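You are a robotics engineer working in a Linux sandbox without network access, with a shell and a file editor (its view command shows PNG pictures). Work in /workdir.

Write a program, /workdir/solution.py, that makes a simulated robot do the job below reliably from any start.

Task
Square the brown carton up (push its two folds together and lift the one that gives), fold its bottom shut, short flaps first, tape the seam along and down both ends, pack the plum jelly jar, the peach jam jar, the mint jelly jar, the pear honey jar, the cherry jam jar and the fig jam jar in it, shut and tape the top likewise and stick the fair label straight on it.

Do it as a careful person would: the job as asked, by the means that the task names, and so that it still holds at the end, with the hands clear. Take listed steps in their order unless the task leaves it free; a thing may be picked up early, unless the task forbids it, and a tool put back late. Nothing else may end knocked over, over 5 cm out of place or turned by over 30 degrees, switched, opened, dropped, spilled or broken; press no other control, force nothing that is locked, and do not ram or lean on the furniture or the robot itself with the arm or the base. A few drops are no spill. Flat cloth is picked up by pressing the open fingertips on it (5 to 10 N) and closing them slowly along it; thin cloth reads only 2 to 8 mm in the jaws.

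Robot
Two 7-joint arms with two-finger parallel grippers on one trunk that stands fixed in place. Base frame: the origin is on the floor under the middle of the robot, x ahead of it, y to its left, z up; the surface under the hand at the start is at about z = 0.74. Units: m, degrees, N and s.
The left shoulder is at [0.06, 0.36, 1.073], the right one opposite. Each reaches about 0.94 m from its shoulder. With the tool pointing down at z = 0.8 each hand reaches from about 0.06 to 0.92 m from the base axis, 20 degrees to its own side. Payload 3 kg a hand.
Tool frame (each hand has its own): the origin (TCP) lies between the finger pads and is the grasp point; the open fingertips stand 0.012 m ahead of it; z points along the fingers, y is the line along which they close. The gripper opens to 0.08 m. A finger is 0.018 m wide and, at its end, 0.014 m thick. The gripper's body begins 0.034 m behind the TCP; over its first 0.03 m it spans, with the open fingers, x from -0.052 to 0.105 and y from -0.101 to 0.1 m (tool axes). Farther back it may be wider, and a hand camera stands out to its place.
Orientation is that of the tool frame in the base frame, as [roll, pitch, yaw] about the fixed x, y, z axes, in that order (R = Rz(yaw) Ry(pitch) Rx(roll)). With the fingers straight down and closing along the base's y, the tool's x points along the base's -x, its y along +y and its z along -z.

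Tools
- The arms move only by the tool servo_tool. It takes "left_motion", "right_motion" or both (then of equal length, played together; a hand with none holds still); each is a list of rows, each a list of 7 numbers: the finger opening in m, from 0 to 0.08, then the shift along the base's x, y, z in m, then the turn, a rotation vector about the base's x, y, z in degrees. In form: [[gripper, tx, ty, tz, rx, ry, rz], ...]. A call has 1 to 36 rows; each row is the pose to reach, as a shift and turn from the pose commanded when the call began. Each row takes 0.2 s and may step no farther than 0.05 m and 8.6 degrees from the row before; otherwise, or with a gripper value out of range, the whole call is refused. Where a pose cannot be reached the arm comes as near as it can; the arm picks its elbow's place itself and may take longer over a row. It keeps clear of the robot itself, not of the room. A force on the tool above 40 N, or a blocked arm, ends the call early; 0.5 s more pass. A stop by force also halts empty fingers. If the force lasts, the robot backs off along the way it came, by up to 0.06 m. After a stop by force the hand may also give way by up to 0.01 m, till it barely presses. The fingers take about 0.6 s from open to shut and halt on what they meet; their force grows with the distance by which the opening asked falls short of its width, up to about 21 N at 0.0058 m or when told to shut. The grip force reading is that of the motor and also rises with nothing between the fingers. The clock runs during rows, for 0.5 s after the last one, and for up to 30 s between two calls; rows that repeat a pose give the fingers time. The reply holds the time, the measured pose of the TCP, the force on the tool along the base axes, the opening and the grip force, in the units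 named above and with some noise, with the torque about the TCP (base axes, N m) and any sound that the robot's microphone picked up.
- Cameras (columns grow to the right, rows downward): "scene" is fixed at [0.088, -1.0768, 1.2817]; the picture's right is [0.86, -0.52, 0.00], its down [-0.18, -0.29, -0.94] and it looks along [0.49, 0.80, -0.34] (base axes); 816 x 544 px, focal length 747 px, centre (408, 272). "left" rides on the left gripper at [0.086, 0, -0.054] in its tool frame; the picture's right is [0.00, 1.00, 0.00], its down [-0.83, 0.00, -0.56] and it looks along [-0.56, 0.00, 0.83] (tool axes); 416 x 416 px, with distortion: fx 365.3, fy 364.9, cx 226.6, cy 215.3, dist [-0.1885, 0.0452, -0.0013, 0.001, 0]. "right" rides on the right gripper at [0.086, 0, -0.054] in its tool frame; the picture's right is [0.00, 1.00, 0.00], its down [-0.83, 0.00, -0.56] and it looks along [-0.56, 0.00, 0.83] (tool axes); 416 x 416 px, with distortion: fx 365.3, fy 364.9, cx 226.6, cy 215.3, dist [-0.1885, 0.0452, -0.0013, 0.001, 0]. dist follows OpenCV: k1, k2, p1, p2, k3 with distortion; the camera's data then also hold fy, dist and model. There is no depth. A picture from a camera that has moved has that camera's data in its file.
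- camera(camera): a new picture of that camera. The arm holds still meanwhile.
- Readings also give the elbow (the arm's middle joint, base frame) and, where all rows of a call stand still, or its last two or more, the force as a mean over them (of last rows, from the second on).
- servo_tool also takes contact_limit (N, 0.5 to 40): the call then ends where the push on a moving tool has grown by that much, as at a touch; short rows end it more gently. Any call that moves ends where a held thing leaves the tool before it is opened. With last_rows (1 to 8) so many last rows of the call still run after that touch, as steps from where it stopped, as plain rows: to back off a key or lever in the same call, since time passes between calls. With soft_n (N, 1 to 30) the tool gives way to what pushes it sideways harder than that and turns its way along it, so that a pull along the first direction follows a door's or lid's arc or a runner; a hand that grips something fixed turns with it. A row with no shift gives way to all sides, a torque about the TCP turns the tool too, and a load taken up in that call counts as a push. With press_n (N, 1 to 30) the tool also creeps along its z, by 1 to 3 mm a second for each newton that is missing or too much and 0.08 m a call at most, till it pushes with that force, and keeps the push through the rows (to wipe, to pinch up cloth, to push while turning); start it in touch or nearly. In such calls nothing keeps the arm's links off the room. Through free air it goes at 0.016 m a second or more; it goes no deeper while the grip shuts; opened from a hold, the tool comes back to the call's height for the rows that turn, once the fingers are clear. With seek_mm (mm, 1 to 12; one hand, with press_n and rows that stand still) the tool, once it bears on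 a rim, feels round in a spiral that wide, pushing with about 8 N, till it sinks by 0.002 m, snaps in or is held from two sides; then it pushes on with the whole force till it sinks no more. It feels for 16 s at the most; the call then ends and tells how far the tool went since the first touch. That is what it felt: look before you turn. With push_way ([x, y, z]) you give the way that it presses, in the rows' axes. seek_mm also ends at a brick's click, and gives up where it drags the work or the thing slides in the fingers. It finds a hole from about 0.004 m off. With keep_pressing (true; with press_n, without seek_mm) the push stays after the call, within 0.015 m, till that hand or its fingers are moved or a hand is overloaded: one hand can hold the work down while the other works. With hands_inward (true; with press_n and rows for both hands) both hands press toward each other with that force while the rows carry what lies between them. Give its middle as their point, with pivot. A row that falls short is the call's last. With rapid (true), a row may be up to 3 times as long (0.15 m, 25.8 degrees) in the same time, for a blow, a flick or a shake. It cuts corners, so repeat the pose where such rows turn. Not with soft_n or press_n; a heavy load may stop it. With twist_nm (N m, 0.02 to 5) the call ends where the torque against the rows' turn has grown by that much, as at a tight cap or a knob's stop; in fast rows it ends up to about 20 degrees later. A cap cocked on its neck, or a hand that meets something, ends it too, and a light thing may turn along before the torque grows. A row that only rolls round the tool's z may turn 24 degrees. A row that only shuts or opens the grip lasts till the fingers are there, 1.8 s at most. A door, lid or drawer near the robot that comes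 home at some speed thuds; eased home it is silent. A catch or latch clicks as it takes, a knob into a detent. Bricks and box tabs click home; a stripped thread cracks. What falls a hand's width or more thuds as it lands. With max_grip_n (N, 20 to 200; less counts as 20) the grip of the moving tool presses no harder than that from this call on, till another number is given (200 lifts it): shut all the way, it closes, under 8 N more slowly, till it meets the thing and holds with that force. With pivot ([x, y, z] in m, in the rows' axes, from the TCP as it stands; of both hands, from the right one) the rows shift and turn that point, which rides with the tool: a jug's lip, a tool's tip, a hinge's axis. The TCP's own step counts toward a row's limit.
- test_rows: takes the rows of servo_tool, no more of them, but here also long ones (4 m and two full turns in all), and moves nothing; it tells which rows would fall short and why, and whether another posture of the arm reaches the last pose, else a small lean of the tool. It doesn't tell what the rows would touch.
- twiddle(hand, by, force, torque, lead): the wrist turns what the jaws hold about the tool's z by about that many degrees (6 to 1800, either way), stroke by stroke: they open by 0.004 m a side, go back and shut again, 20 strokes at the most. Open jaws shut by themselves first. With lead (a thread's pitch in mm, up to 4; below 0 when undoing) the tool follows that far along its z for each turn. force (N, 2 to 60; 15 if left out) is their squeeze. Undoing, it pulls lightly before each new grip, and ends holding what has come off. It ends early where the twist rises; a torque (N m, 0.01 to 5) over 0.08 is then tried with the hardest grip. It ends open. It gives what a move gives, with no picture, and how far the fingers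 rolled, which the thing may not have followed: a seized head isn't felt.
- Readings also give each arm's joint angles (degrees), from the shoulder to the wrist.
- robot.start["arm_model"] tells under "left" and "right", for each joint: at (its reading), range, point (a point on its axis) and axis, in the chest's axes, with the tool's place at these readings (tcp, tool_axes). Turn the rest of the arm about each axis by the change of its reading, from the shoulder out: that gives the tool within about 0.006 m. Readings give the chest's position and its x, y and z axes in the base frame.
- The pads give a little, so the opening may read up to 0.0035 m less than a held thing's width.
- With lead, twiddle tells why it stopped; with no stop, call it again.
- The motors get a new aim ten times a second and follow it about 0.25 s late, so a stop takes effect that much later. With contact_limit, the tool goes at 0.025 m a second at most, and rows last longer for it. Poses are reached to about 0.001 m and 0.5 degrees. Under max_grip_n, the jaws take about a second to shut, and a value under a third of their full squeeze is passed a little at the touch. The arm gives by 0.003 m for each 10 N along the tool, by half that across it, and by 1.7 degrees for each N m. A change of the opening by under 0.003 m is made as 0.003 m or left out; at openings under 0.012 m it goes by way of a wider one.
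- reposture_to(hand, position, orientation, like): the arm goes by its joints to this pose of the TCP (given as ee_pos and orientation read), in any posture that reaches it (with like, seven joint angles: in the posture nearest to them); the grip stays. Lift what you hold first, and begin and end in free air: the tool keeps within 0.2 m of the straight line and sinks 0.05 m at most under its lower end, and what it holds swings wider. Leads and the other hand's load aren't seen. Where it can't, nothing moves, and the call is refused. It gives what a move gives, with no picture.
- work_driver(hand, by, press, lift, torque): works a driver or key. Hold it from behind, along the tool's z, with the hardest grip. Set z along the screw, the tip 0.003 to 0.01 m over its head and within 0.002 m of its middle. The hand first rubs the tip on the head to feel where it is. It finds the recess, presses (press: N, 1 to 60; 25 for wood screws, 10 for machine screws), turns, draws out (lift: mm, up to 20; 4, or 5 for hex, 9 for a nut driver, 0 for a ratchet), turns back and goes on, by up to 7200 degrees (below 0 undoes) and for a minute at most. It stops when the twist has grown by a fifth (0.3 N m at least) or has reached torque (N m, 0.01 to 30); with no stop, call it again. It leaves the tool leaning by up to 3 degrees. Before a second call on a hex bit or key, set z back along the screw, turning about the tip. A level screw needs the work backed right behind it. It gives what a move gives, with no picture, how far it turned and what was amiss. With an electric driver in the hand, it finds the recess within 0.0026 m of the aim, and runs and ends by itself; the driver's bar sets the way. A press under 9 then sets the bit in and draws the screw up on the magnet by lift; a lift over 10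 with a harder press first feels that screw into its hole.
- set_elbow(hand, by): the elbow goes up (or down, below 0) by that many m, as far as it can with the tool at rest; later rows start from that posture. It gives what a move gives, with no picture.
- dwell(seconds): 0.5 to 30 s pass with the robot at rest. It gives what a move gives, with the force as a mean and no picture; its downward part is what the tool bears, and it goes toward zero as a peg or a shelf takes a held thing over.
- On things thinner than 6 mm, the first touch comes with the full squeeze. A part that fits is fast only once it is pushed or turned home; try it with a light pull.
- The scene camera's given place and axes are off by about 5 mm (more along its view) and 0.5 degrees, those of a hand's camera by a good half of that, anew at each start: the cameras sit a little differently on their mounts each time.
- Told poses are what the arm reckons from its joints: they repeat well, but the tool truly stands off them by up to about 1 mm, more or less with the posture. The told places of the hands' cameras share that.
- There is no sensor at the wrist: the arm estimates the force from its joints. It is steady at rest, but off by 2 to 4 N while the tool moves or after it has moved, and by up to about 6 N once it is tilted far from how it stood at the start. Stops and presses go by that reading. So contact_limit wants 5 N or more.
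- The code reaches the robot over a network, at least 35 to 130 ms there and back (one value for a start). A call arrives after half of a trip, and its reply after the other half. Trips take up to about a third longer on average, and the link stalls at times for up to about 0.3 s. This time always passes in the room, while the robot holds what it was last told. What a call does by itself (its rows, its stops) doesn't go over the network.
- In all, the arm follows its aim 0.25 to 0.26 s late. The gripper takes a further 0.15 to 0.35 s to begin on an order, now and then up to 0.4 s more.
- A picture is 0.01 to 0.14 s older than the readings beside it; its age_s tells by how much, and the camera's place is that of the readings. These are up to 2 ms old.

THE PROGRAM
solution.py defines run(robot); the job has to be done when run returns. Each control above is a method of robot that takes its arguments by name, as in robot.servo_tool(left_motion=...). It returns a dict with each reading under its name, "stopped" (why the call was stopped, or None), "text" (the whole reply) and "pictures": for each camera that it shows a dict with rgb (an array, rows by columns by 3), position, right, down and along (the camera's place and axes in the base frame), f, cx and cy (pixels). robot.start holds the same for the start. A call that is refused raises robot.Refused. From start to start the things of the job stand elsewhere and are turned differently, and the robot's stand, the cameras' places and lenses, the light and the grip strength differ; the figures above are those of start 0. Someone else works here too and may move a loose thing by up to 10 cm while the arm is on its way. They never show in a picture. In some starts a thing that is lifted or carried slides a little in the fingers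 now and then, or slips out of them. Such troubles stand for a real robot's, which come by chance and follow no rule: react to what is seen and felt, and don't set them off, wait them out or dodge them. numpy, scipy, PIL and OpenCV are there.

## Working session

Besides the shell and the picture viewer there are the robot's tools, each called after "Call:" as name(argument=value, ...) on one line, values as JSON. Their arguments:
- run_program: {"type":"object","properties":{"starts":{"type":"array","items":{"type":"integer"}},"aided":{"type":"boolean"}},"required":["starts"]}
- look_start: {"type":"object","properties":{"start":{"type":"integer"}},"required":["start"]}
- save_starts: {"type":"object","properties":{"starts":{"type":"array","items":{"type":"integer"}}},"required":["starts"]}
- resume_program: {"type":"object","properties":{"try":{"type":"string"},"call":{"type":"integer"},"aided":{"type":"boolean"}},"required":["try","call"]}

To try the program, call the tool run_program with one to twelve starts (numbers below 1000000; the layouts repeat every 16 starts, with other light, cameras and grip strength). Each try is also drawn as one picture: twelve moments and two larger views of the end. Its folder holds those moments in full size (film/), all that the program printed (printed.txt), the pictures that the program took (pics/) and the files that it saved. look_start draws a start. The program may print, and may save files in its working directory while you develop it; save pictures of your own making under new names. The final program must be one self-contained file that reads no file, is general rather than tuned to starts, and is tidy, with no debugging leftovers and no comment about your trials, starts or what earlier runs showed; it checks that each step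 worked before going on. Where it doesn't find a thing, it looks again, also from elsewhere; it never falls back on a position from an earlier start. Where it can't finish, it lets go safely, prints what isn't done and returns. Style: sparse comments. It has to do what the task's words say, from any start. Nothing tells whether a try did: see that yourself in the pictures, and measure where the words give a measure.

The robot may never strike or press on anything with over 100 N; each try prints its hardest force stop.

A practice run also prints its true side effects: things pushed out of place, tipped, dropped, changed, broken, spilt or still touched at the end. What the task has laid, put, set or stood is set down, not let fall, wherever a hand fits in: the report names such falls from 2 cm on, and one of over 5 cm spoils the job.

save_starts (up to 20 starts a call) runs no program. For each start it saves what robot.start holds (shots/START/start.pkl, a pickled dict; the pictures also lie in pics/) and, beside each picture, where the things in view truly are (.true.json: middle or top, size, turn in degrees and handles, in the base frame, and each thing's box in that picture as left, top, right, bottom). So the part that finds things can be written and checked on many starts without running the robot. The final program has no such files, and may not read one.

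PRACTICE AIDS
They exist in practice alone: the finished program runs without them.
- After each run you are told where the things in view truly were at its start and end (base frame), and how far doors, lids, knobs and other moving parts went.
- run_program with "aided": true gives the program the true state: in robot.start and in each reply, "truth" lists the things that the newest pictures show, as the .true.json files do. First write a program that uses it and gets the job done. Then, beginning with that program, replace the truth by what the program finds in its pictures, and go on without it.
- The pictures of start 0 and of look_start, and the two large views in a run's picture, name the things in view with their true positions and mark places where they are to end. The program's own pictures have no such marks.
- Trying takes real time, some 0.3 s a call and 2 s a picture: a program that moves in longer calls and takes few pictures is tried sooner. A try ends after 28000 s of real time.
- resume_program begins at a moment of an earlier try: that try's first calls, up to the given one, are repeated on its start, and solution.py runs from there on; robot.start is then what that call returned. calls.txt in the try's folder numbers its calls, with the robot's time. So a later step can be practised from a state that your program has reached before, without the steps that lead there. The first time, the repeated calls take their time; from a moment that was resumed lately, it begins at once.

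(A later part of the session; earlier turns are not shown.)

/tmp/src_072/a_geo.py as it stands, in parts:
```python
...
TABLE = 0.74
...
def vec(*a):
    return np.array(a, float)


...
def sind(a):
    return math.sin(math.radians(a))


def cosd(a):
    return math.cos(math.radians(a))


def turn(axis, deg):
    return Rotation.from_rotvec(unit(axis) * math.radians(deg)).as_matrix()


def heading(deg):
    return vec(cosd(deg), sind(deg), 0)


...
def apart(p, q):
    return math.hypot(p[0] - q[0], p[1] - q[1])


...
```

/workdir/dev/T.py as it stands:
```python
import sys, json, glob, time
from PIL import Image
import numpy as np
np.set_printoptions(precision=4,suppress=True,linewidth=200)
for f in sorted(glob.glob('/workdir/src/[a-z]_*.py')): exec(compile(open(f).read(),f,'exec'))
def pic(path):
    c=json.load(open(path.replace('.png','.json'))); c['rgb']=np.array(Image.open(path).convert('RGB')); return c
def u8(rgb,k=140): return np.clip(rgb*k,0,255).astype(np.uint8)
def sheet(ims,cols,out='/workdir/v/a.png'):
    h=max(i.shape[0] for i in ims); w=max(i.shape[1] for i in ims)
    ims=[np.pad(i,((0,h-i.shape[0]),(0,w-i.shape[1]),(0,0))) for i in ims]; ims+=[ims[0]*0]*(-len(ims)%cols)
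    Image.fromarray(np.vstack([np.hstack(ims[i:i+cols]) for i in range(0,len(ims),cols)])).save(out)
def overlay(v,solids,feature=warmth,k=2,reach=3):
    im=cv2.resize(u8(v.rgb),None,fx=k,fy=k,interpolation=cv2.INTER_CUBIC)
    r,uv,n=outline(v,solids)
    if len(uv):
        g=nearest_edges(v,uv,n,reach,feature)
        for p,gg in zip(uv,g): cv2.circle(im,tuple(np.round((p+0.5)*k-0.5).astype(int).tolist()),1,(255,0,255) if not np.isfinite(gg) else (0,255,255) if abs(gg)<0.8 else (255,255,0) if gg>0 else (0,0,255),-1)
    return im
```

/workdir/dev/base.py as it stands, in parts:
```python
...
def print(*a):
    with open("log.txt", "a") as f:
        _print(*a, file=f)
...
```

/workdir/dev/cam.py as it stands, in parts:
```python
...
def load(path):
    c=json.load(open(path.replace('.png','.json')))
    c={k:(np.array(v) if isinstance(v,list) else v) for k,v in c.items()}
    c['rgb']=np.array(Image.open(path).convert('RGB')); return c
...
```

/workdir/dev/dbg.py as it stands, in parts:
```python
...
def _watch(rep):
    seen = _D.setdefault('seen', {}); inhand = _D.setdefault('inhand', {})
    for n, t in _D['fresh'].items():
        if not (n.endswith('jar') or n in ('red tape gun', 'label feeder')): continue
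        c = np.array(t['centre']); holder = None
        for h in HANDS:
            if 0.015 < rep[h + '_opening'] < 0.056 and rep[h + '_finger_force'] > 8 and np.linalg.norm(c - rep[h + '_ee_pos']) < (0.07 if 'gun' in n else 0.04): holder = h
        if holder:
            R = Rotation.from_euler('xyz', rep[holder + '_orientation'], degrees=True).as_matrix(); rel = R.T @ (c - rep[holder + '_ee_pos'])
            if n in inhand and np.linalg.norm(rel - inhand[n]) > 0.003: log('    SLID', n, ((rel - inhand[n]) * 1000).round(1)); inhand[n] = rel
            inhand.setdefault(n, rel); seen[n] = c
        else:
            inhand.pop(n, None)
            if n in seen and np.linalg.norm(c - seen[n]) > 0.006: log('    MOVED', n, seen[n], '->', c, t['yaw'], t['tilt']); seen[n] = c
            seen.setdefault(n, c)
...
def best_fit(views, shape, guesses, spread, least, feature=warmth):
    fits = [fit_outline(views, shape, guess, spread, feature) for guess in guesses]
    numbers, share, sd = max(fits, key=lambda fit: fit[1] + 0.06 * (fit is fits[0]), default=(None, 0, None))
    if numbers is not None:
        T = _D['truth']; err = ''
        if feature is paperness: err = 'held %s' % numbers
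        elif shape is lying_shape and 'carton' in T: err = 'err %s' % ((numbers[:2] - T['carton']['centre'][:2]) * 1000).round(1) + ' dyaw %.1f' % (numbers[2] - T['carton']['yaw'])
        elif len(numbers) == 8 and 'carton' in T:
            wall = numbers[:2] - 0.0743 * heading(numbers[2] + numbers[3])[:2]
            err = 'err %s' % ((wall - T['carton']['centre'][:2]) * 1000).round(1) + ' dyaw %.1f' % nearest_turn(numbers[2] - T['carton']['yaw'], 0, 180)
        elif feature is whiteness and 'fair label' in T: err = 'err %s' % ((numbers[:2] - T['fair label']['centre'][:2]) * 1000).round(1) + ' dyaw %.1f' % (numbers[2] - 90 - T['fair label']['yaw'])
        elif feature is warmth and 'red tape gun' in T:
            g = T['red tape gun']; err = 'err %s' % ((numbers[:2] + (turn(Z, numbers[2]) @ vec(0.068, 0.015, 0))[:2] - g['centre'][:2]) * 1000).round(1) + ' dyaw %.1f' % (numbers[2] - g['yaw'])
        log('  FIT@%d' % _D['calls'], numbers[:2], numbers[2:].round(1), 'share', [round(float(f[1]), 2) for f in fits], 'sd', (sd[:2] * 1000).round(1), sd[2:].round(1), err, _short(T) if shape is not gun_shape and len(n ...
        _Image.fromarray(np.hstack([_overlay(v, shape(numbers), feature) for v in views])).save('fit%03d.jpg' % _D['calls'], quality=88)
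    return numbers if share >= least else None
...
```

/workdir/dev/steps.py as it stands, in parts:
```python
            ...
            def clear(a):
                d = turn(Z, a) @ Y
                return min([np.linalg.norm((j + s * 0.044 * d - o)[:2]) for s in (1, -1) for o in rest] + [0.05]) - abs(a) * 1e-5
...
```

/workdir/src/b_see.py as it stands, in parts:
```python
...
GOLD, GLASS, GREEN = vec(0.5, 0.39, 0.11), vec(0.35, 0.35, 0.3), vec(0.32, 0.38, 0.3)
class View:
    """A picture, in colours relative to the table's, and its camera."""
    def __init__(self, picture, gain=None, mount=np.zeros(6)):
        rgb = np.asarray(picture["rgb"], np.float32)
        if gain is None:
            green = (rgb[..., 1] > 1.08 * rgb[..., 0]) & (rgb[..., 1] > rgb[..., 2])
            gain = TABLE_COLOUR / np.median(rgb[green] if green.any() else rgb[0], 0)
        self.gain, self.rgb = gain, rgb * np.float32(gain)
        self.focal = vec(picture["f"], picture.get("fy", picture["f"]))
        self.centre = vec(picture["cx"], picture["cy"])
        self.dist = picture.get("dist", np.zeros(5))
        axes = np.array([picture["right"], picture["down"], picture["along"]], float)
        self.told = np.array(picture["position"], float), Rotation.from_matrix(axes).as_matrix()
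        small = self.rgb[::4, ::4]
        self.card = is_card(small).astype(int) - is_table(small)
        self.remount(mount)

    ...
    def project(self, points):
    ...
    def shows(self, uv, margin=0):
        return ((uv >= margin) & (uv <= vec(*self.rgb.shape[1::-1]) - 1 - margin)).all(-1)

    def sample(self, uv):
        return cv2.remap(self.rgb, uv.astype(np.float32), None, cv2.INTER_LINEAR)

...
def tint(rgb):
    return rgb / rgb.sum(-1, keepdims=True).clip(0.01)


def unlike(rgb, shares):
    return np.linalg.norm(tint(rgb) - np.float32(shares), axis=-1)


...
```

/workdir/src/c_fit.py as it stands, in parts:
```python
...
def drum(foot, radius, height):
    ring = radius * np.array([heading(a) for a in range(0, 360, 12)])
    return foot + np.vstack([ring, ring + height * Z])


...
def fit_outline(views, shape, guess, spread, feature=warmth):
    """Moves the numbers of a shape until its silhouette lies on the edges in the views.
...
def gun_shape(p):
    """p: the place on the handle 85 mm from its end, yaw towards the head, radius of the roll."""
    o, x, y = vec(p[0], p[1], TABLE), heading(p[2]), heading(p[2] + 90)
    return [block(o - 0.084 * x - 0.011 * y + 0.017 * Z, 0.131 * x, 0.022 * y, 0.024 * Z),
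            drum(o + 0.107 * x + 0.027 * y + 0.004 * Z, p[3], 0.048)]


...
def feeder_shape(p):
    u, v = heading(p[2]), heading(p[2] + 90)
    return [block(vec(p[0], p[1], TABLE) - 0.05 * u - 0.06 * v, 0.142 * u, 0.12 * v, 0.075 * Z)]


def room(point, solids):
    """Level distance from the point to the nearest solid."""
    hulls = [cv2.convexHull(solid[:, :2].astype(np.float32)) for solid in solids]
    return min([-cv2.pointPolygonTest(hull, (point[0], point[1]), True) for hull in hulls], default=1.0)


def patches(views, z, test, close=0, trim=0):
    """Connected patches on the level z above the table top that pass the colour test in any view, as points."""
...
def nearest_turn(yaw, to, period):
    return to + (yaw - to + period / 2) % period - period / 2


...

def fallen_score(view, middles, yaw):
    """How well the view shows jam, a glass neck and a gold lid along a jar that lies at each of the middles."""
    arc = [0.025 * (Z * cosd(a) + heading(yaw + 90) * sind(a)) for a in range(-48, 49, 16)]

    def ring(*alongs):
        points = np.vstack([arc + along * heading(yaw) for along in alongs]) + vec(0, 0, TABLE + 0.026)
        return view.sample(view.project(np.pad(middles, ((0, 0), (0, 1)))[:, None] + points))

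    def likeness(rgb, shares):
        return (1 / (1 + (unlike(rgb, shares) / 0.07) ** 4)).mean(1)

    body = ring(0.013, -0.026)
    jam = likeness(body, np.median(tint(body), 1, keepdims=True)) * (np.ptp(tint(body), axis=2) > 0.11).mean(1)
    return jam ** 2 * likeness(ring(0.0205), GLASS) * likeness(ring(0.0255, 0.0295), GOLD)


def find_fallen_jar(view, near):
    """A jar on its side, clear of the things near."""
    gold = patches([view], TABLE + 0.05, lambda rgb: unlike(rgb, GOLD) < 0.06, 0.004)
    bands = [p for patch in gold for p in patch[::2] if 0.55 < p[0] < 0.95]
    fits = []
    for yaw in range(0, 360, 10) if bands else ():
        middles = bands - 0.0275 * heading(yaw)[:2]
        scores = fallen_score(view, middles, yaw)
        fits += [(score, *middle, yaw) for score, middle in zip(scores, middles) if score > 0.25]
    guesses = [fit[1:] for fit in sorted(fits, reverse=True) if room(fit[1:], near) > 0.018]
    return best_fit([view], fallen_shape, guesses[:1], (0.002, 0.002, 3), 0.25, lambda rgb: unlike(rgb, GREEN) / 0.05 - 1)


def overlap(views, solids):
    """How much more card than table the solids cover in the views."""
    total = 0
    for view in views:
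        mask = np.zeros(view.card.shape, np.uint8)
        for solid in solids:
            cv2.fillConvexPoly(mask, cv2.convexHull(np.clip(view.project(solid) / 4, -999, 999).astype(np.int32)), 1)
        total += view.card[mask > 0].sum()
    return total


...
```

```bash
cd /workdir; for s in 0 5 6; do echo "#### $s"; grep -v '^  #' runs/074_start$s/log.txt | grep -v 'found None' | cut -c1-190; done
```

```text
#### 0
===== left 2 [0.7373 0.4498] 180 214.4028263294582
   found [ 0.7477  0.4387 31.6115]
   found [ 0.7467  0.4437 38.8277]
   grip (np.float64(218.8277206506251), np.float64(0.0), 0.051) [([0.751, 0.439, 0.766], 34.0)]
   found [  0.629    0.3703 268.7221]
   grip (np.float64(178.72207569538637), np.float64(0.0), 0.065) [([0.632, 0.371, 0.766], 268.0)]
   found [  0.6264   0.3695 179.3835]
trouble: a jar had fallen over
RESULT True [([0.762, 0.52], 0), ([0.681, 0.52], 0), ([0.602, 0.52], 0), ([0.747, -0.72], 0), ([0.596, -0.72], 0), ([0.672, -0.72], 0)]
===== left 1 [0.8609 0.4874] 90 210.39345152738576
   found [  0.8593   0.4904 120.2473]
   found [  0.862    0.4905 121.8316]
   grip (np.float64(211.8315610447489), np.float64(15.466510011871712), 0.065) [([0.865, 0.49, 0.766], 121.0)]
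   found [  0.6268   0.3702 179.5284]
trouble: a jar had fallen over
RESULT True [([0.762, 0.52], 0), ([0.682, 0.52], 0), ([0.602, 0.52], 0), ([0.747, -0.72], 0), ([0.596, -0.72], 0), ([0.672, -0.72], 0)]
===== left 0 [0.7589 0.5312] 90 213.45705396139567
SETUP FAILED Failed('stopped in row 6 (left hand): the force on the tool passed its limit at 41 N (the readings are from after the stop); the commanded pose is now the measured one')
   found [ 0.6153  0.147  10.718 ]
trouble: the fallen jar isn't in sight
   found [ 0.6156  0.1465 10.3315]
   found [ 0.6162  0.1485 10.0117]
   grip (np.float64(190.0116681782372), np.float64(0.0), 0.051) [([0.618, 0.144, 0.766], 0.0)]
   found [  0.6258   0.158  262.0315]
   grip (np.float64(172.0314820148667), np.float64(0.0), 0.065) [([0.628, 0.159, 0.766], 264.0)]
   found [  0.6265   0.1572 181.5686]
trouble: a jar had fallen over
RESULT True [([0.762, 0.52], 0), ([0.682, 0.52], 0), ([0.602, 0.52], 0), ([0.747, -0.72], 0), ([0.596, -0.72], 0), ([0.672, -0.72], 0)]
===== right 2 [ 0.746  -0.6416] 270 244.15095435591007
trouble: not all jars are in sight
trouble: not all jars are in sight
trouble: not all jars are in sight
trouble: not all jars are in sight
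trouble: not all jars are in sight
RESULT None [([0.762, 0.52], 0), ([0.682, 0.52], 0), ([0.602, 0.52], 0), ([0.747, -0.72], 0), ([0.739, -0.655], 90), ([0.672, -0.72], 0)]
#### 5
===== left 2 [0.8049 0.4497] 90 165.53036401524338
SETUP FAILED Failed('stopped in row 3 (left hand): the held thing left the tool; the commanded pose is now the measured one')
RESULT True [([0.757, 0.52], 0), ([0.677, 0.52], 0), ([0.599, 0.518], 0), ([0.743, -0.72], 0), ([0.668, -0.721], 0), ([0.593, -0.72], 0)]
===== left 1 [0.8241 0.1111] 270 144.24885631688613
SETUP FAILED Failed('the fingers missed a jar')
RESULT True [([0.757, 0.52], 0), ([0.677, 0.52], 0), ([0.599, 0.518], 0), ([0.743, -0.72], 0), ([0.668, -0.721], 0), ([0.593, -0.72], 0)]
===== left 0 [0.7537 0.4793] 270 221.2632795532842
   found [  0.7461   0.4733 310.2058]
   found [  0.7584   0.4801 310.8232]
   grip (np.float64(220.82324468573063), np.float64(0.0), 0.065) [([0.753, 0.48, 0.766], -49.0)]
   found [  0.6303   0.3418 179.8018]
trouble: a jar had fallen over
RESULT True [([0.756, 0.521], 0), ([0.677, 0.52], 0), ([0.599, 0.518], 0), ([0.743, -0.72], 0), ([0.668, -0.721], 0), ([0.593, -0.72], 0)]
===== right 2 [ 0.6004 -0.6832] 180 165.6941021128763
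   found [  0.6048  -0.6836 350.168 ]
   found [  0.6037  -0.6842 348.9585]
   grip (np.float64(168.95846521500687), np.float64(0.0), 0.051) [([0.603, -0.686, 0.766], -14.0)]
   found [  0.634   -0.5401 268.0822]
   grip (np.float64(178.08220524351157), np.float64(0.0), 0.065) [([0.631, -0.542, 0.766], 267.0)]
   found [  0.6318  -0.5373 179.1192]
trouble: a jar had fallen over
RESULT True [([0.756, 0.521], 0), ([0.677, 0.52], 0), ([0.599, 0.518], 0), ([0.743, -0.72], 0), ([0.668, -0.721], 0), ([0.593, -0.721], 0)]
===== right 1 [ 0.8596 -0.6102] 270 170.72812029908522
   found [  0.8758  -0.612  249.9774]
   found [  0.8803  -0.6134 261.1302]
   grip (np.float64(171.13019922749527), np.float64(28.359000165864447), 0.065) [([0.88, -0.616, 0.766], 261.0)]
trouble: the fallen jar isn't in sight
trouble: not all jars are in sight
   found [  0.6305  -0.535  179.8036]
trouble: the fallen jar isn't in sight
   found [  0.6298  -0.5355 179.5382]
trouble: the fallen jar isn't in sight
   found [  0.6299  -0.5358 179.7678]
trouble: the fallen jar isn't in sight
RESULT None [([0.756, 0.521], 0), ([0.677, 0.52], 0), ([0.599, 0.518], 0), ([0.743, -0.72], 0), ([0.629, -0.536], 90), ([0.593, -0.721], 0)]
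#### 6
trouble: stopped in row 1 (left hand): the held thing left the tool; the commanded pose is now the measured one
   found [  0.6928   0.1641 178.672 ]
   found [  0.6899   0.1588 170.2998]
   grip (np.float64(170.29982226026152), np.float64(0.0), 0.051) [([0.693, 0.162, 0.766], -4.0)]
trouble: stopped in row 5 (left hand): the held thing left the tool; the commanded pose is now the measured one
   found [  0.6861   0.1513 160.1168]
   found [  0.6829   0.1479 159.0055]
   grip (np.float64(159.00554846705717), np.float64(0.0), 0.051) [([0.686, 0.151, 0.766], -17.0)]
   found [  0.6295   0.1679 189.7895]
trouble: a jar had fallen over
trouble: stopped in row 3 (right hand): the held thing left the tool; the commanded pose is now the measured one
trouble: stopped in row 1 (right hand): the held thing left the tool; the commanded pose is now the measured one
===== left 2 [0.6457 0.4419] 90 99.15027303929988
   found [ 0.6462  0.4344 -0.0114]
   found [0.6432 0.4416 9.8149]
   grip (np.float64(189.81486948541414), np.float64(0.0), 0.051) [([0.646, 0.442, 0.765], 9.0), ([0.707, -0.285, 0.77], -70.0)]
   found [  0.6293   0.3691 270.749 ]
   grip (np.float64(180.74900468341912), np.float64(0.0), 0.065) [([0.63, 0.368, 0.765], 269.0), ([0.707, -0.285, 0.77], -70.0)]
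   found [  0.6286   0.3671 178.5002]
trouble: a jar had fallen over
trouble: not all jars are in sight
trouble: not all jars are in sight
trouble: not all jars are in sight
trouble: not all jars are in sight
RESULT None [([0.761, 0.52], 0), ([0.682, 0.52], 0), ([0.608, 0.371], 0), ([0.707, -0.285], 81), ([0.749, -0.32], 0), ([0.861, -0.343], 0)]
```

```bash
cd /workdir; python - <<'E'
exec(open('/workdir/dev/T.py').read())
import pickle
ims=[]
for s in (0,5,6):
    L=pickle.load(open(f'/workdir/runs/074_start{s}/ly.pkl','rb')); n=0
    for e in L[::-1]:
        t=[t for t in e['T'] if 'jar' in t['name'] and t['tilt']>60]
        if t and n<8:
            v=View(e['pic']); c=v.project(np.array(t[0]['centre'])); 
            if not v.shows(c,5): continue
            n+=1; r=int(0.06*365/np.linalg.norm(v.eye-t[0]['centre']))
            ims.append(cv2.resize(cv2.getRectSubPix(u8(v.rgb),(2*r,2*r),tuple(map(float,c))),(200,200),interpolation=cv2.INTER_CUBIC))
    ims+=[ims[0]*0]*(8-n)
sheet(ims,8)
E
```

```text
(no output)
```

View /workdir/v/a.png

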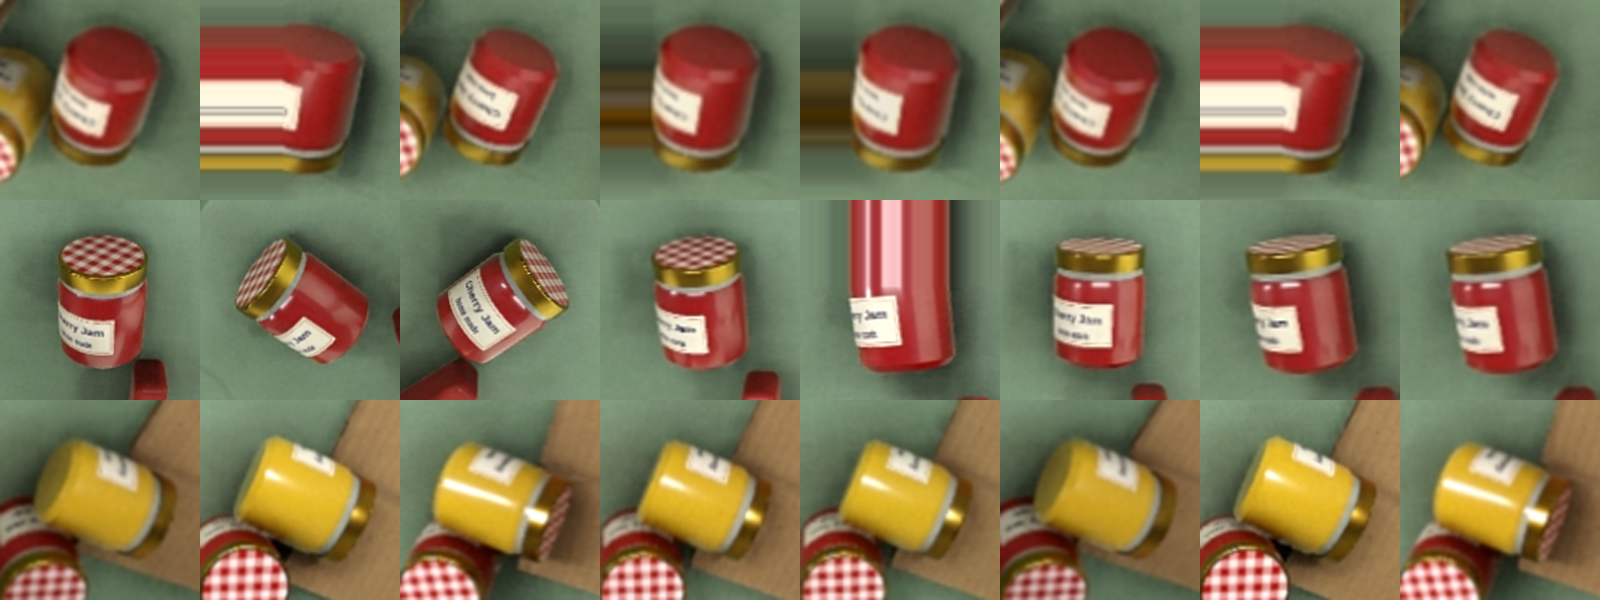

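```bash
cd /workdir; python - <<'E'
p='src/c_fit.py'; s=open(p).read()
a=s.index('def fallen_score'); b=s.index('def overlap')
s=s[:a]+'''def fallen_score(view, middles, yaw):
    """How well the view shows jam, a pale glass neck and a gold lid along a jar that lies at each of the middles."""
    arc = [0.025 * (Z * cosd(a) + heading(yaw + 90) * sind(a)) for a in range(-48, 49, 16)]

    def hues(*alongs):
        points = np.vstack([arc + along * heading(yaw) for along in alongs]) + vec(0, 0, TABLE + 0.026)
        return tint(view.sample(view.project(np.pad(middles, ((0, 0), (0, 1)))[:, None] + points))) - GLASS

    def size(hue):
        return np.linalg.norm(hue, axis=-1) + 1e-6

    def share(found, hue, least):
        alike = ((found * hue).sum(-1) / size(found) / size(hue) - 0.85) / 0.1
        return (alike.clip(0, 1) * (size(found) / least - 1).clip(0, 1)).mean(1)

    body = hues(0.013, -0.026)
    jam = share(body, np.median(body, 1, keepdims=True), 0.05)
    neck = (1.3 - size(hues(0.0205)) / 0.15).clip(0, 1).mean(1)
    return jam ** 2 * neck * share(hues(0.0255, 0.029), GOLD - GLASS, 0.08)


def find_fallen_jar(view, near):
    """A jar on its side, clear of the things near."""
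    gold = patches([view], TABLE + 0.05, lambda rgb: unlike(rgb, GOLD) < 0.08, 0.004)
    bands = [p for patch in gold for p in patch if 0.55 < p[0] < 0.95]
    fits = []
    for yaw in range(0, 360, 10) if bands else ():
        middles = bands - 0.0275 * heading(yaw)[:2]
        scores = fallen_score(view, middles, yaw)
        fits += [(score, *middle, yaw) for score, middle in zip(scores, middles) if score > 0.25]
    guess = next((fit[1:] for fit in sorted(fits, reverse=True) if room(fit[1:], near) > 0.018), None)
    return guess and fit_outline([view], fallen_shape, guess, (0.001, 0.001, 2), lambda rgb: unlike(rgb, GREEN) / 0.05 - 1)[0]


'''+s[b:]
open(p,'w').write(s)
E
cat > dev/tfall.py <<'E'
exec(open('/workdir/dev/T.py').read())
import pickle
_fs=fallen_score; S=[]
def fallen_score(v,m,y):
    r=_fs(v,m,y); S.append(np.c_[r,m,np.full(len(r),y)]); return r
rows=[]
for run in sys.argv[1:]:
    L=pickle.load(open(f'/workdir/runs/{run}/ly.pkl','rb')); known={}; seen=set()
    for e in L: known.update({t['name']:t for t in e['T'] if 'jar' not in t['name']})
    for e in L:
        known.update({t['name']:t for t in e['T']})
        key=str([np.round(e['pic']['position'],2),e['T']])
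        if key in seen: continue
        seen.add(key)
        v=View(e['pic']); lying=[t for t in known.values() if 'jar' in t['name'] and t['tilt']>60]
        up=[t for t in known.values() if 'jar' in t['name'] and t['tilt']<60]
        near=[drum(vec(*t['centre']),0.026,0) for t in up]
        if 'fair label' in known: t=known['fair label']; near+=feeder_shape([*t['centre'][:2],t['yaw']+90])
        if 'red tape gun' in known: t=known['red tape gun']; near+=gun_shape([*(np.array(t['centre'])-turn(Z,t['yaw'])@vec(0.068,0.015,0))[:2],t['yaw'],0.054])
        S.clear(); t0=time.time(); f=find_fallen_jar(v,near); dt=time.time()-t0
        A=np.vstack(S+[np.zeros((1,4))]); A=A[np.argsort(-A[:,0])][:400]
        good=lambda a:any(apart(a[1:],t['centre'])<0.015 and abs(nearest_turn(a[3]-t['yaw']-90,0,180))<35 for t in lying)
        true=max([a[0] for a in A if good(a)],default=0); false=max([a[0] for a in A if not good(a) and room(a[1:],near)>0.018],default=0)
        vis=[t['name'][:4] for t in lying if v.shows(v.project(np.array(t['centre'])),35)]
        msg='-'
        if f is not None:
            t=min(lying,key=lambda t:apart(f,t['centre']),default=None)
            msg='FALSE %s'%f if t is None or apart(f,t['centre'])>0.02 else 'err %.0f %.0f %.0f'%(*((f[:2]-t['centre'][:2])*1000),nearest_turn(f[2]-t['yaw']-90,0,360))
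        if vis or f is not None or false>0.15: rows.append('%s %s %s T%.2f F%.2f %.1fs %s'%(run[2:].replace('_start','/'),'c' if v.eye[2]<1.1 else 's',','.join(vis),true,false,dt,msg))
for i in range(0,len(rows),3): print(' | '.join(r.ljust(46) for r in rows[i:i+3]))
E
timeout 570 python -u dev/tfall.py 073_start2 073_start7 073_start12 074_start0 074_start5 074_start6
```

```text
3/2 s mint T1.00 F0.79 0.1s err -3 -6 -0       | 3/2 s mint T0.98 F0.25 0.1s err -2 -0 0        | 3/2 s  T0.25 F0.21 0.1s -                     
3/2 s mint T0.90 F0.45 0.1s err -3 -4 -0       | 3/2 c mint T1.00 F0.24 0.2s err -3 -0 0        | 3/2 c mint T0.77 F0.64 0.1s err -4 -0 -1      
3/2 c mint T1.00 F0.38 0.1s err -3 -1 -0       | 3/2 s fig  T0.86 F0.47 0.6s err 1 5 -1         | 3/2 s fig  T0.93 F0.27 0.7s err 0 3 -1        
3/2 s  T0.00 F0.58 0.6s FALSE [ 0.8263 -0.5418 59.9946] | 3/2 s fig  T0.92 F0.57 0.6s err 3 3 -1         | 3/2 s fig  T0.81 F0.28 0.8s err -1 4 -1       
3/2 c mint T1.00 F0.30 0.1s err 1 3 -0         | 3/2 c mint T1.00 F0.39 0.2s err 5 2 0          | 3/2 s fig  T1.00 F0.84 0.7s err 3 11 7        
3/2 s cher,fig  T0.97 F0.52 0.9s err 1 1 -2    | 3/2 s  T0.00 F0.50 0.7s FALSE [ 0.8283 -0.5438 59.9801] | 3/2 s fig  T0.99 F0.96 0.6s err 3 13 7        
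3/2 s cher,fig  T0.85 F0.57 0.8s err 2 7 7     | 3/2 c cher,fig  T0.93 F0.62 0.6s err -2 -3 -3  | 3/2 c cher T0.98 F0.32 0.5s err 2 3 1         
3/2 s fig  T0.75 F0.67 0.8s err -1 4 -4        | 3/2 s pear,fig  T0.94 F0.35 0.8s err -1 -1 -4  | 3/2 s  T0.00 F0.53 0.6s FALSE [ 0.8243 -0.5418 59.9971]
3/2 s fig  T0.90 F0.44 0.7s err 2 6 6          | 3/2 s pear,fig  T0.86 F0.56 0.8s err 4 7 5     | 3/2 c pear,fig  T0.85 F0.36 0.6s err -2 -0 -6 
3/2 c pear T0.94 F0.30 0.7s err 1 3 1          | 3/7 s mint T0.99 F0.82 0.1s err -5 -8 -1       | 3/7 s mint T1.00 F0.33 0.2s err -3 -0 -1      
3/7 s  T0.00 F0.40 0.1s FALSE [ 0.786  -0.0915 90.    ] | 3/7 s  T0.25 F0.21 0.1s -                      | 3/7 s mint T0.98 F0.40 0.2s err -5 -2 -1      
3/7 c mint T1.00 F0.27 0.2s err -5 -0 -1       | 3/7 c mint T1.00 F0.76 0.1s err -6 -1 0        | 3/7 c mint T1.00 F0.34 0.1s err -3 0 -0       
3/7 s peac T1.00 F0.57 0.2s err -6 1 -3        | 3/7 s  T0.21 F0.24 0.1s -                      | 3/7 s peac T1.00 F0.58 0.1s err -3 -1 -3      
3/7 s  T0.11 F0.26 0.1s FALSE [  0.6022   0.2094 339.9974] | 3/7 s peac T0.86 F0.57 0.2s err -10 1 -3       | 3/7 c peac T1.00 F0.99 0.1s err -7 0 7        
3/7 c peac T0.91 F0.32 0.1s err -2 0 -0        | 3/7 s plum T0.99 F0.42 0.1s err -6 -3 1        | 3/7 s plum T0.92 F0.25 0.1s err -5 0 1        
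3/7 s plum T0.79 F0.61 0.1s err -9 -9 1        | 3/7 s  T0.83 F0.23 0.1s err -2 1 1             | 3/7 s plum T0.97 F0.28 0.2s err -5 -1 1       
3/7 c plum T0.87 F0.37 0.1s err -4 -1 1        | 3/7 c plum T0.95 F0.65 0.1s err -5 -1 0        | 3/7 c plum T0.44 F0.19 0.1s err -2 -0 1       
3/7 s fig  T1.00 F0.62 0.6s err -3 2 5         | 3/7 s  T0.45 F0.21 0.7s err 0 -1 -5            | 3/7 s fig  T0.99 F0.85 0.7s err -5 2 5        
3/7 s fig  T0.96 F0.62 0.7s err -2 0 5         | 3/7 s fig  T0.77 F0.57 1.2s err -3 2 15        | 3/7 c fig  T0.86 F0.67 0.6s err -3 2 6        
3/7 c fig  T0.72 F0.43 0.4s err -1 2 1         | 3/7 s cher T1.00 F0.33 0.6s err -2 1 5         | 3/7 s cher T1.00 F0.54 0.7s err -3 -3 -5      
3/7 s  T0.00 F0.46 0.6s FALSE [ 0.8686 -0.5638 69.9863] | 3/7 s  T0.99 F0.34 0.6s err -1 1 -5            | 3/7 s cher T1.00 F0.41 0.8s err -1 1 -5       
3/7 c cher T1.00 F0.45 0.5s err -1 -1 -5       | 3/7 c cher T0.96 F0.74 0.6s err -3 0 -1        | 3/7 c cher T1.00 F0.64 0.5s err -1 1 0        
3/7 s pear T0.95 F0.66 0.7s err -3 -1 -2       | 3/7 s pear T0.84 F0.32 1.0s err -3 -1 -2       | 3/7 s pear T0.92 F0.43 1.0s err -3 -1 -1      
3/7 s pear T0.94 F0.51 0.9s err -8 -2 -2       | 3/7 s pear T0.89 F0.67 0.9s err -6 -2 -2       | 3/7 c pear T1.00 F0.79 0.9s err -6 -0 -3      
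3/7 c pear T0.98 F0.33 0.7s err -1 1 0         | 3/12 s mint T1.00 F0.85 0.2s err -2 -9 -10     | 3/12 s mint T1.00 F0.29 0.2s err -1 -0 -0     
3/12 s  T0.00 F0.31 0.1s FALSE [  0.8181  -0.0345 270.0547] | 3/12 s  T0.25 F0.21 0.1s -                     | 3/12 s mint T1.00 F0.47 0.2s err -3 -4 -0     
3/12 c mint T0.99 F0.28 0.2s err -1 -1 -0      | 3/12 c mint T0.90 F0.67 0.1s err -0 -1 -1      | 3/12 c mint T0.98 F0.34 0.1s err -0 -2 0      
3/12 s peac T1.00 F0.53 0.2s err -6 -2 -3      | 3/12 s  T0.21 F0.28 0.2s FALSE [ 0.5946  0.1502 70.    ] | 3/12 s peac T1.00 F0.43 0.1s err -1 -4 -3     
3/12 s  T0.19 F0.29 0.1s FALSE [  0.5989   0.2048 350.    ] | 3/12 s peac T0.77 F0.37 0.2s err -8 -2 -3      | 3/12 c peac T1.00 F0.84 0.1s err -5 -1 7      
3/12 c peac T1.00 F0.38 0.1s err -0 -1 -0      | 3/12 s fig  T0.74 F0.49 0.7s err -9 -6 -1      | 3/12 s  T0.21 F0.27 0.8s FALSE [  0.8709  -0.5043 319.9679]
3/12 s fig  T1.00 F0.44 0.6s err -3 -6 -1      | 3/12 s fig  T0.73 F0.41 0.6s err -1 -4 -1      | 3/12 s fig  T0.74 F0.74 0.9s err -7 -6 -1     
4/0 s  T0.40 F0.33 0.5s err -1 11 26           | 4/0 s cher T0.83 F0.31 0.8s err -5 4 6         | 4/0 s  T0.00 F0.40 0.1s FALSE [ 0.7452 -0.0451 80.    ]
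4/0 s  T0.89 F0.40 0.5s err -3 6 6             | 4/0 s  T0.00 F0.42 0.1s FALSE [ 0.7512 -0.0451 80.    ] | 4/0 s cher T0.93 F0.44 0.6s err -3 3 -4       
4/0 s  T0.00 F0.45 0.1s FALSE [ 0.766  -0.0615 90.    ] | 4/0 s  T0.00 F0.41 0.6s FALSE [  0.774   -0.0245 270.    ] | 4/0 s  T0.45 F0.37 0.6s err -1 13 26          
4/0 s cher T0.82 F0.32 1.1s err -5 4 6         | 4/0 s  T0.00 F0.41 0.2s FALSE [ 0.7512 -0.0451 80.    ] | 4/0 s  T0.93 F0.40 0.8s err -3 6 6            
4/0 s  T0.00 F0.40 0.2s FALSE [ 0.7512 -0.0451 80.    ] | 4/0 s cher T0.93 F0.46 0.9s err -3 2 -4        | 4/0 s  T0.00 F0.45 0.1s FALSE [ 0.784  -0.0615 89.9882]
4/0 s  T0.92 F0.40 0.7s err -3 4 6             | 4/0 s cher T0.93 F0.44 0.6s err -3 3 -4        | 4/0 s  T0.00 F0.38 0.4s FALSE [  0.766   -0.0245 270.    ]
4/0 s  T0.47 F0.38 0.5s err -1 13 26           | 4/5 s cher T1.00 F0.30 0.7s err 2 1 -0         | 4/5 s  T0.00 F0.43 0.1s FALSE [  0.6498  -0.1558 120.    ]
4/5 s  T0.00 F0.63 0.6s FALSE [ 0.8243 -0.5411 50.    ] | 4/5 s  T0.00 F0.24 0.5s -                      | 4/5 s cher T0.99 F0.37 0.7s err 2 1 0         
4/5 c cher T0.95 F0.93 0.5s err 0 -1 1         | 4/5 c cher T0.95 F0.62 0.4s err 2 1 1          | 4/5 c cher T0.97 F0.31 1.1s err 2 2 0         
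4/5 s  T0.00 F0.36 0.2s FALSE [  0.7492  -0.0369 280.1055] | 4/5 s cher T1.00 F0.81 1.0s err 2 4 -0         | 4/5 s  T0.00 F0.39 0.2s FALSE [  0.7383  -0.0429 310.    ]
4/5 s  T0.00 F0.44 0.2s FALSE [  0.6458  -0.1578 120.    ] | 4/5 s  T0.00 F0.92 0.9s FALSE [ 0.8546 -0.5578 70.    ] | 4/5 s  T0.00 F0.21 0.7s -                     
4/5 c cher T0.96 F0.77 0.7s err -0 1 -1        | 4/5 c cher T0.98 F0.63 0.5s err 2 1 0          | 4/5 c cher T0.97 F0.30 1.1s err 2 2 -0        
4/5 s  T0.00 F0.38 0.2s FALSE [  0.7329  -0.0443 320.    ] | 4/5 s  T0.00 F0.39 0.2s FALSE [  0.7452  -0.0369 279.9608] | 4/5 s  T0.00 F0.45 0.2s FALSE [  0.6458  -0.1558 120.    ]
4/5 s cher T1.00 F0.38 1.0s err 2 1 0          | 4/5 c cher T0.96 F0.96 0.7s FALSE [  0.9474  -0.5878 110.    ] | 4/6 s  T0.00 F0.23 0.1s -                     
4/6 s pear T0.97 F1.00 0.9s FALSE [  0.7214  -0.2462 250.    ] | 4/6 s  T0.00 F0.15 0.2s -                      | 4/6 s pear T0.92 F0.99 0.9s FALSE [  0.7128  -0.2409 260.0047]
4/6 s  T0.00 F0.39 0.1s FALSE [  0.7854  -0.0262 250.    ] | 4/6 s pear T0.89 F1.00 0.7s FALSE [  0.7174  -0.2442 250.0283] | 4/6 s  T0.00 F0.38 0.1s FALSE [  0.6634   0.0178 250.    ]
4/6 s  T0.00 F0.34 0.6s FALSE [ 0.5269 -0.8048 10.    ] | 4/6 s  T0.00 F0.45 0.1s FALSE [ 0.7686 -0.0938 70.    ] | 4/6 s pear T0.00 F0.96 0.7s FALSE [  0.7234  -0.2482 249.971 ]
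4/6 s  T0.00 F0.21 0.1s -                      | 4/6 s pear T0.90 F1.00 0.6s FALSE [  0.7148  -0.2409 260.0682] | 4/6 s  T0.00 F0.38 0.6s FALSE [ 0.5249 -0.8048 10.0097]
4/6 s pear T0.33 F0.99 0.6s FALSE [  0.7234  -0.2501 249.9149] | 4/6 s  T0.00 F0.16 0.1s -                      | 4/6 s pear T0.89 F1.00 0.6s FALSE [  0.7128  -0.2409 260.0223]
4/6 s  T0.00 F0.26 0.1s FALSE [ 0.7843  0.0662 60.    ] | 4/6 s pear T0.97 F1.00 0.8s err 2 1 140        | 4/6 s pear T0.89 F0.99 0.6s FALSE [  0.7128  -0.2409 260.0058]
```

```bash
cd /workdir; python - <<'E'
p='src/c_fit.py'; s=open(p).read()
a=s.index('def fallen_score'); b=s.index('def find_fallen_jar')
s=s[:a]+'''def fallen_score(view, middles, yaw):
    """How well the view shows jam, a pale glass neck and a gold lid along a jar that lies at each of the middles."""
    def size(v):
        return np.linalg.norm(v, axis=-1) + 1e-6

    def hues(ring, *alongs):
        points = np.hstack([middles + ring + along * heading(yaw) for along in alongs])
        return tint(view.sample(view.project(points))) - GLASS

    def share(found, hue, least):
        alike = ((found * hue).sum(-1) / size(found) / size(hue) - 0.85) / 0.1
        return (alike.clip(0, 1) * (size(found) / least - 1).clip(0, 1)).mean(1)

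    middles = np.c_[middles, np.full(len(middles), TABLE + 0.026)][:, None]
    side = np.cross(view.eye - middles, heading(yaw))
    side /= size(side)[..., None]
    arc = 0.025 * np.hstack([np.cross(heading(yaw), side) * cosd(a) + side * sind(a) for a in range(-54, 55, 18)])
    body = hues(arc, 0.013, -0.026)
    jam = np.median(body, 1, keepdims=True)
    flanks = share(hues(0.029 * np.hstack([side, -side]), 0.013, -0.006, -0.026), jam, 0.065)
    neck = (1 / (1 + (size(hues(arc, 0.0205)) / 0.12) ** 3)).mean(1)
    return share(body, jam, 0.065) ** 2 * (1 - 0.7 * flanks) * neck * share(hues(arc, 0.0255, 0.029), GOLD - GLASS, 0.08)


'''+s[b:]
s=s.replace("if score > 0.25]","if score > 0.45]")
open(p,'w').write(s)
E
sed -i 's/false>0.15/false>0.35/' dev/tfall.py; timeout 570 python -u dev/tfall.py 073_start2 073_start7 073_start12 074_start0 074_start5 074_start6 | sed 's/ [0-9.]*s / /g; s/   */ /g'
```

```text
3/2 mint T0.96 F0.29 err -3 -4 -0 | 3/2 mint T0.89 F0.19 err -2 -0 0 | 3/2 mint T0.88 F0.18 err -3 -2 -0 
3/2 c mint T0.94 F0.17 err -3 -0 0 | 3/2 c mint T0.81 F0.14 err -4 -0 -1 | 3/2 c mint T0.96 F0.17 err -2 -1 -0 
3/2 fig T0.78 F0.19 err 1 5 -1 | 3/2 fig T0.92 F0.18 err 0 3 -1 | 3/2 fig T0.93 F0.23 err 3 3 -1 
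3/2 fig T0.76 F0.16 err -1 4 -1 | 3/2 c mint T0.98 F0.19 err 1 3 -0 | 3/2 c mint T0.92 F0.24 err 5 2 0 
3/2 fig T0.92 F0.28 err 1 2 -3 | 3/2 cher,fig T0.86 F0.26 err 0 2 -3 | 3/2 fig T0.93 F0.41 err 3 2 -3 
3/2 cher,fig T0.78 F0.23 err 1 3 -2 | 3/2 c cher,fig T0.78 F0.28 err -0 1 -3 | 3/2 c cher T0.93 F0.18 err 2 3 1 
3/2 fig T0.52 F0.31 err -1 2 -4 | 3/2 pear,fig T0.71 F0.22 err 1 2 4 | 3/2 fig T0.58 F0.22 err 1 -1 -4 
3/2 pear,fig T0.72 F0.28 err -1 4 -4 | 3/2 c pear,fig T0.78 F0.23 err -0 4 4 | 3/2 c pear T0.91 F0.23 err 1 3 1 
3/7 mint T0.91 F0.28 err -5 -3 -1 | 3/7 mint T0.97 F0.17 err -5 -0 -1 | 3/7 mint T0.91 F0.16 err -5 -0 -1 
3/7 c mint T0.97 F0.18 err -5 -0 -1 | 3/7 c mint T0.84 F0.26 err -3 -1 0 | 3/7 c mint T0.83 F0.18 err -3 0 -0 
3/7 peac T0.98 F0.28 err -2 -1 -3 | 3/7 peac T1.00 F0.26 err -3 -1 -3 | 3/7 peac T0.78 F0.19 err -5 1 -3 
3/7 c peac T1.00 F0.25 err -2 -1 -2 | 3/7 c peac T0.82 F0.15 err -2 -0 -0 | 3/7 plum T0.89 F0.15 err -4 -1 1 
3/7 plum T0.63 F0.10 err -5 0 1 | 3/7 plum T0.54 F0.18 err -3 -1 1 | 3/7 T0.57 F0.12 err -2 1 1 
3/7 plum T0.69 F0.12 err -5 0 1 | 3/7 c plum T0.71 F0.10 err -3 -0 1 | 3/7 c plum T0.59 F0.19 err -2 -0 0 
3/7 c plum T0.36 F0.10 - | 3/7 fig T0.83 F0.18 err -2 0 5 | 3/7 fig T0.84 F0.24 err -0 0 5 
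3/7 fig T0.78 F0.15 err -2 0 5 | 3/7 fig T0.63 F0.14 err -2 0 5 | 3/7 c fig T0.65 F0.22 err -0 0 4 
3/7 c fig T0.63 F0.23 err -1 2 1 | 3/7 cher T0.86 F0.18 err -2 1 5 | 3/7 cher T0.97 F0.18 err -2 1 5 
3/7 T0.95 F0.17 err -1 1 -5 | 3/7 cher T0.86 F0.19 err -1 1 -5 | 3/7 c cher T0.97 F0.22 err -1 -0 4 
3/7 c cher T0.92 F0.18 err -0 1 0 | 3/7 c cher T0.99 F0.17 err -1 1 0 | 3/7 pear T0.95 F0.25 err -0 -1 -2 
3/7 pear T0.69 F0.00 err 1 -0 -2 | 3/7 pear T0.94 F0.31 err -2 -1 -2 | 3/7 pear T0.94 F0.25 err -2 -0 -2 
3/7 pear T0.89 F0.20 err -1 -0 -2 | 3/7 c pear T0.85 F0.26 err -3 1 -2 | 3/7 c pear T0.96 F0.24 err -1 1 0 
3/12 mint T0.98 F0.32 err -1 -4 -0 | 3/12 mint T0.97 F0.15 err -1 -2 -0 | 3/12 mint T0.98 F0.17 err -3 -2 -0 
3/12 c mint T0.95 F0.17 err -1 -1 -0 | 3/12 c mint T0.93 F0.18 err -0 -1 -1 | 3/12 c mint T0.95 F0.17 err -0 -2 0 
3/12 peac T0.93 F0.25 err -0 -2 -3 | 3/12 peac T0.99 F0.20 err -1 -4 -3 | 3/12 peac T0.83 F0.16 err -1 -2 -3 
3/12 c peac T1.00 F0.20 err 2 -2 -1 | 3/12 c peac T0.95 F0.14 err -0 -1 -0 | 3/12 fig T0.69 F0.16 err -3 -4 -1 
3/12 fig T0.82 F0.24 err -3 -4 -1 | 3/12 fig T0.75 F0.17 err -1 -4 -1 | 3/12 fig T0.67 F0.22 err -1 -6 -1 
4/0 cher T0.72 F0.21 err -5 5 -3 | 4/0 T0.84 F0.18 err -3 5 -4 | 4/0 cher T0.83 F0.28 err -3 3 -4 
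4/0 cher T0.71 F0.21 err -5 5 -4 | 4/0 T0.85 F0.19 err -3 7 -4 | 4/0 cher T0.85 F0.34 err -3 2 -4 
4/0 T0.87 F0.17 err -3 5 -4 | 4/0 cher T0.85 F0.30 err -3 3 -4 | 4/5 cher T1.00 F0.24 err 2 1 -0 
4/5 cher T0.95 F0.20 err 2 0 -0 | 4/5 c cher T0.93 F0.23 err 0 1 -1 | 4/5 c cher T1.00 F0.19 err 2 -0 0 
4/5 c cher T0.89 F0.20 err 2 2 0 | 4/5 cher T1.00 F0.22 err 2 0 -0 | 4/5 T0.00 F0.44 - 
4/5 c cher T0.97 F0.25 err -1 1 -1 | 4/5 c cher T1.00 F0.19 err 2 0 -0 | 4/5 c cher T0.90 F0.20 err 2 2 -0 
4/5 cher T0.96 F0.20 err 2 0 -0 | 4/5 c cher T0.97 F0.24 err 0 1 -1 | 4/6 pear T0.56 F0.80 err -0 1 140 
4/6 pear T0.52 F0.69 err 1 1 130 | 4/6 pear T0.56 F0.77 err 2 1 140 | 4/6 pear T0.28 F0.65 err 4 -3 140 
4/6 pear T0.50 F0.65 err 1 1 130 | 4/6 pear T0.27 F0.65 err 6 -3 140 | 4/6 pear T0.53 F0.71 err 1 1 130 
4/6 pear T0.56 F0.81 err -0 1 140 | 4/6 pear T0.53 F0.68 err 5 1 130 
```

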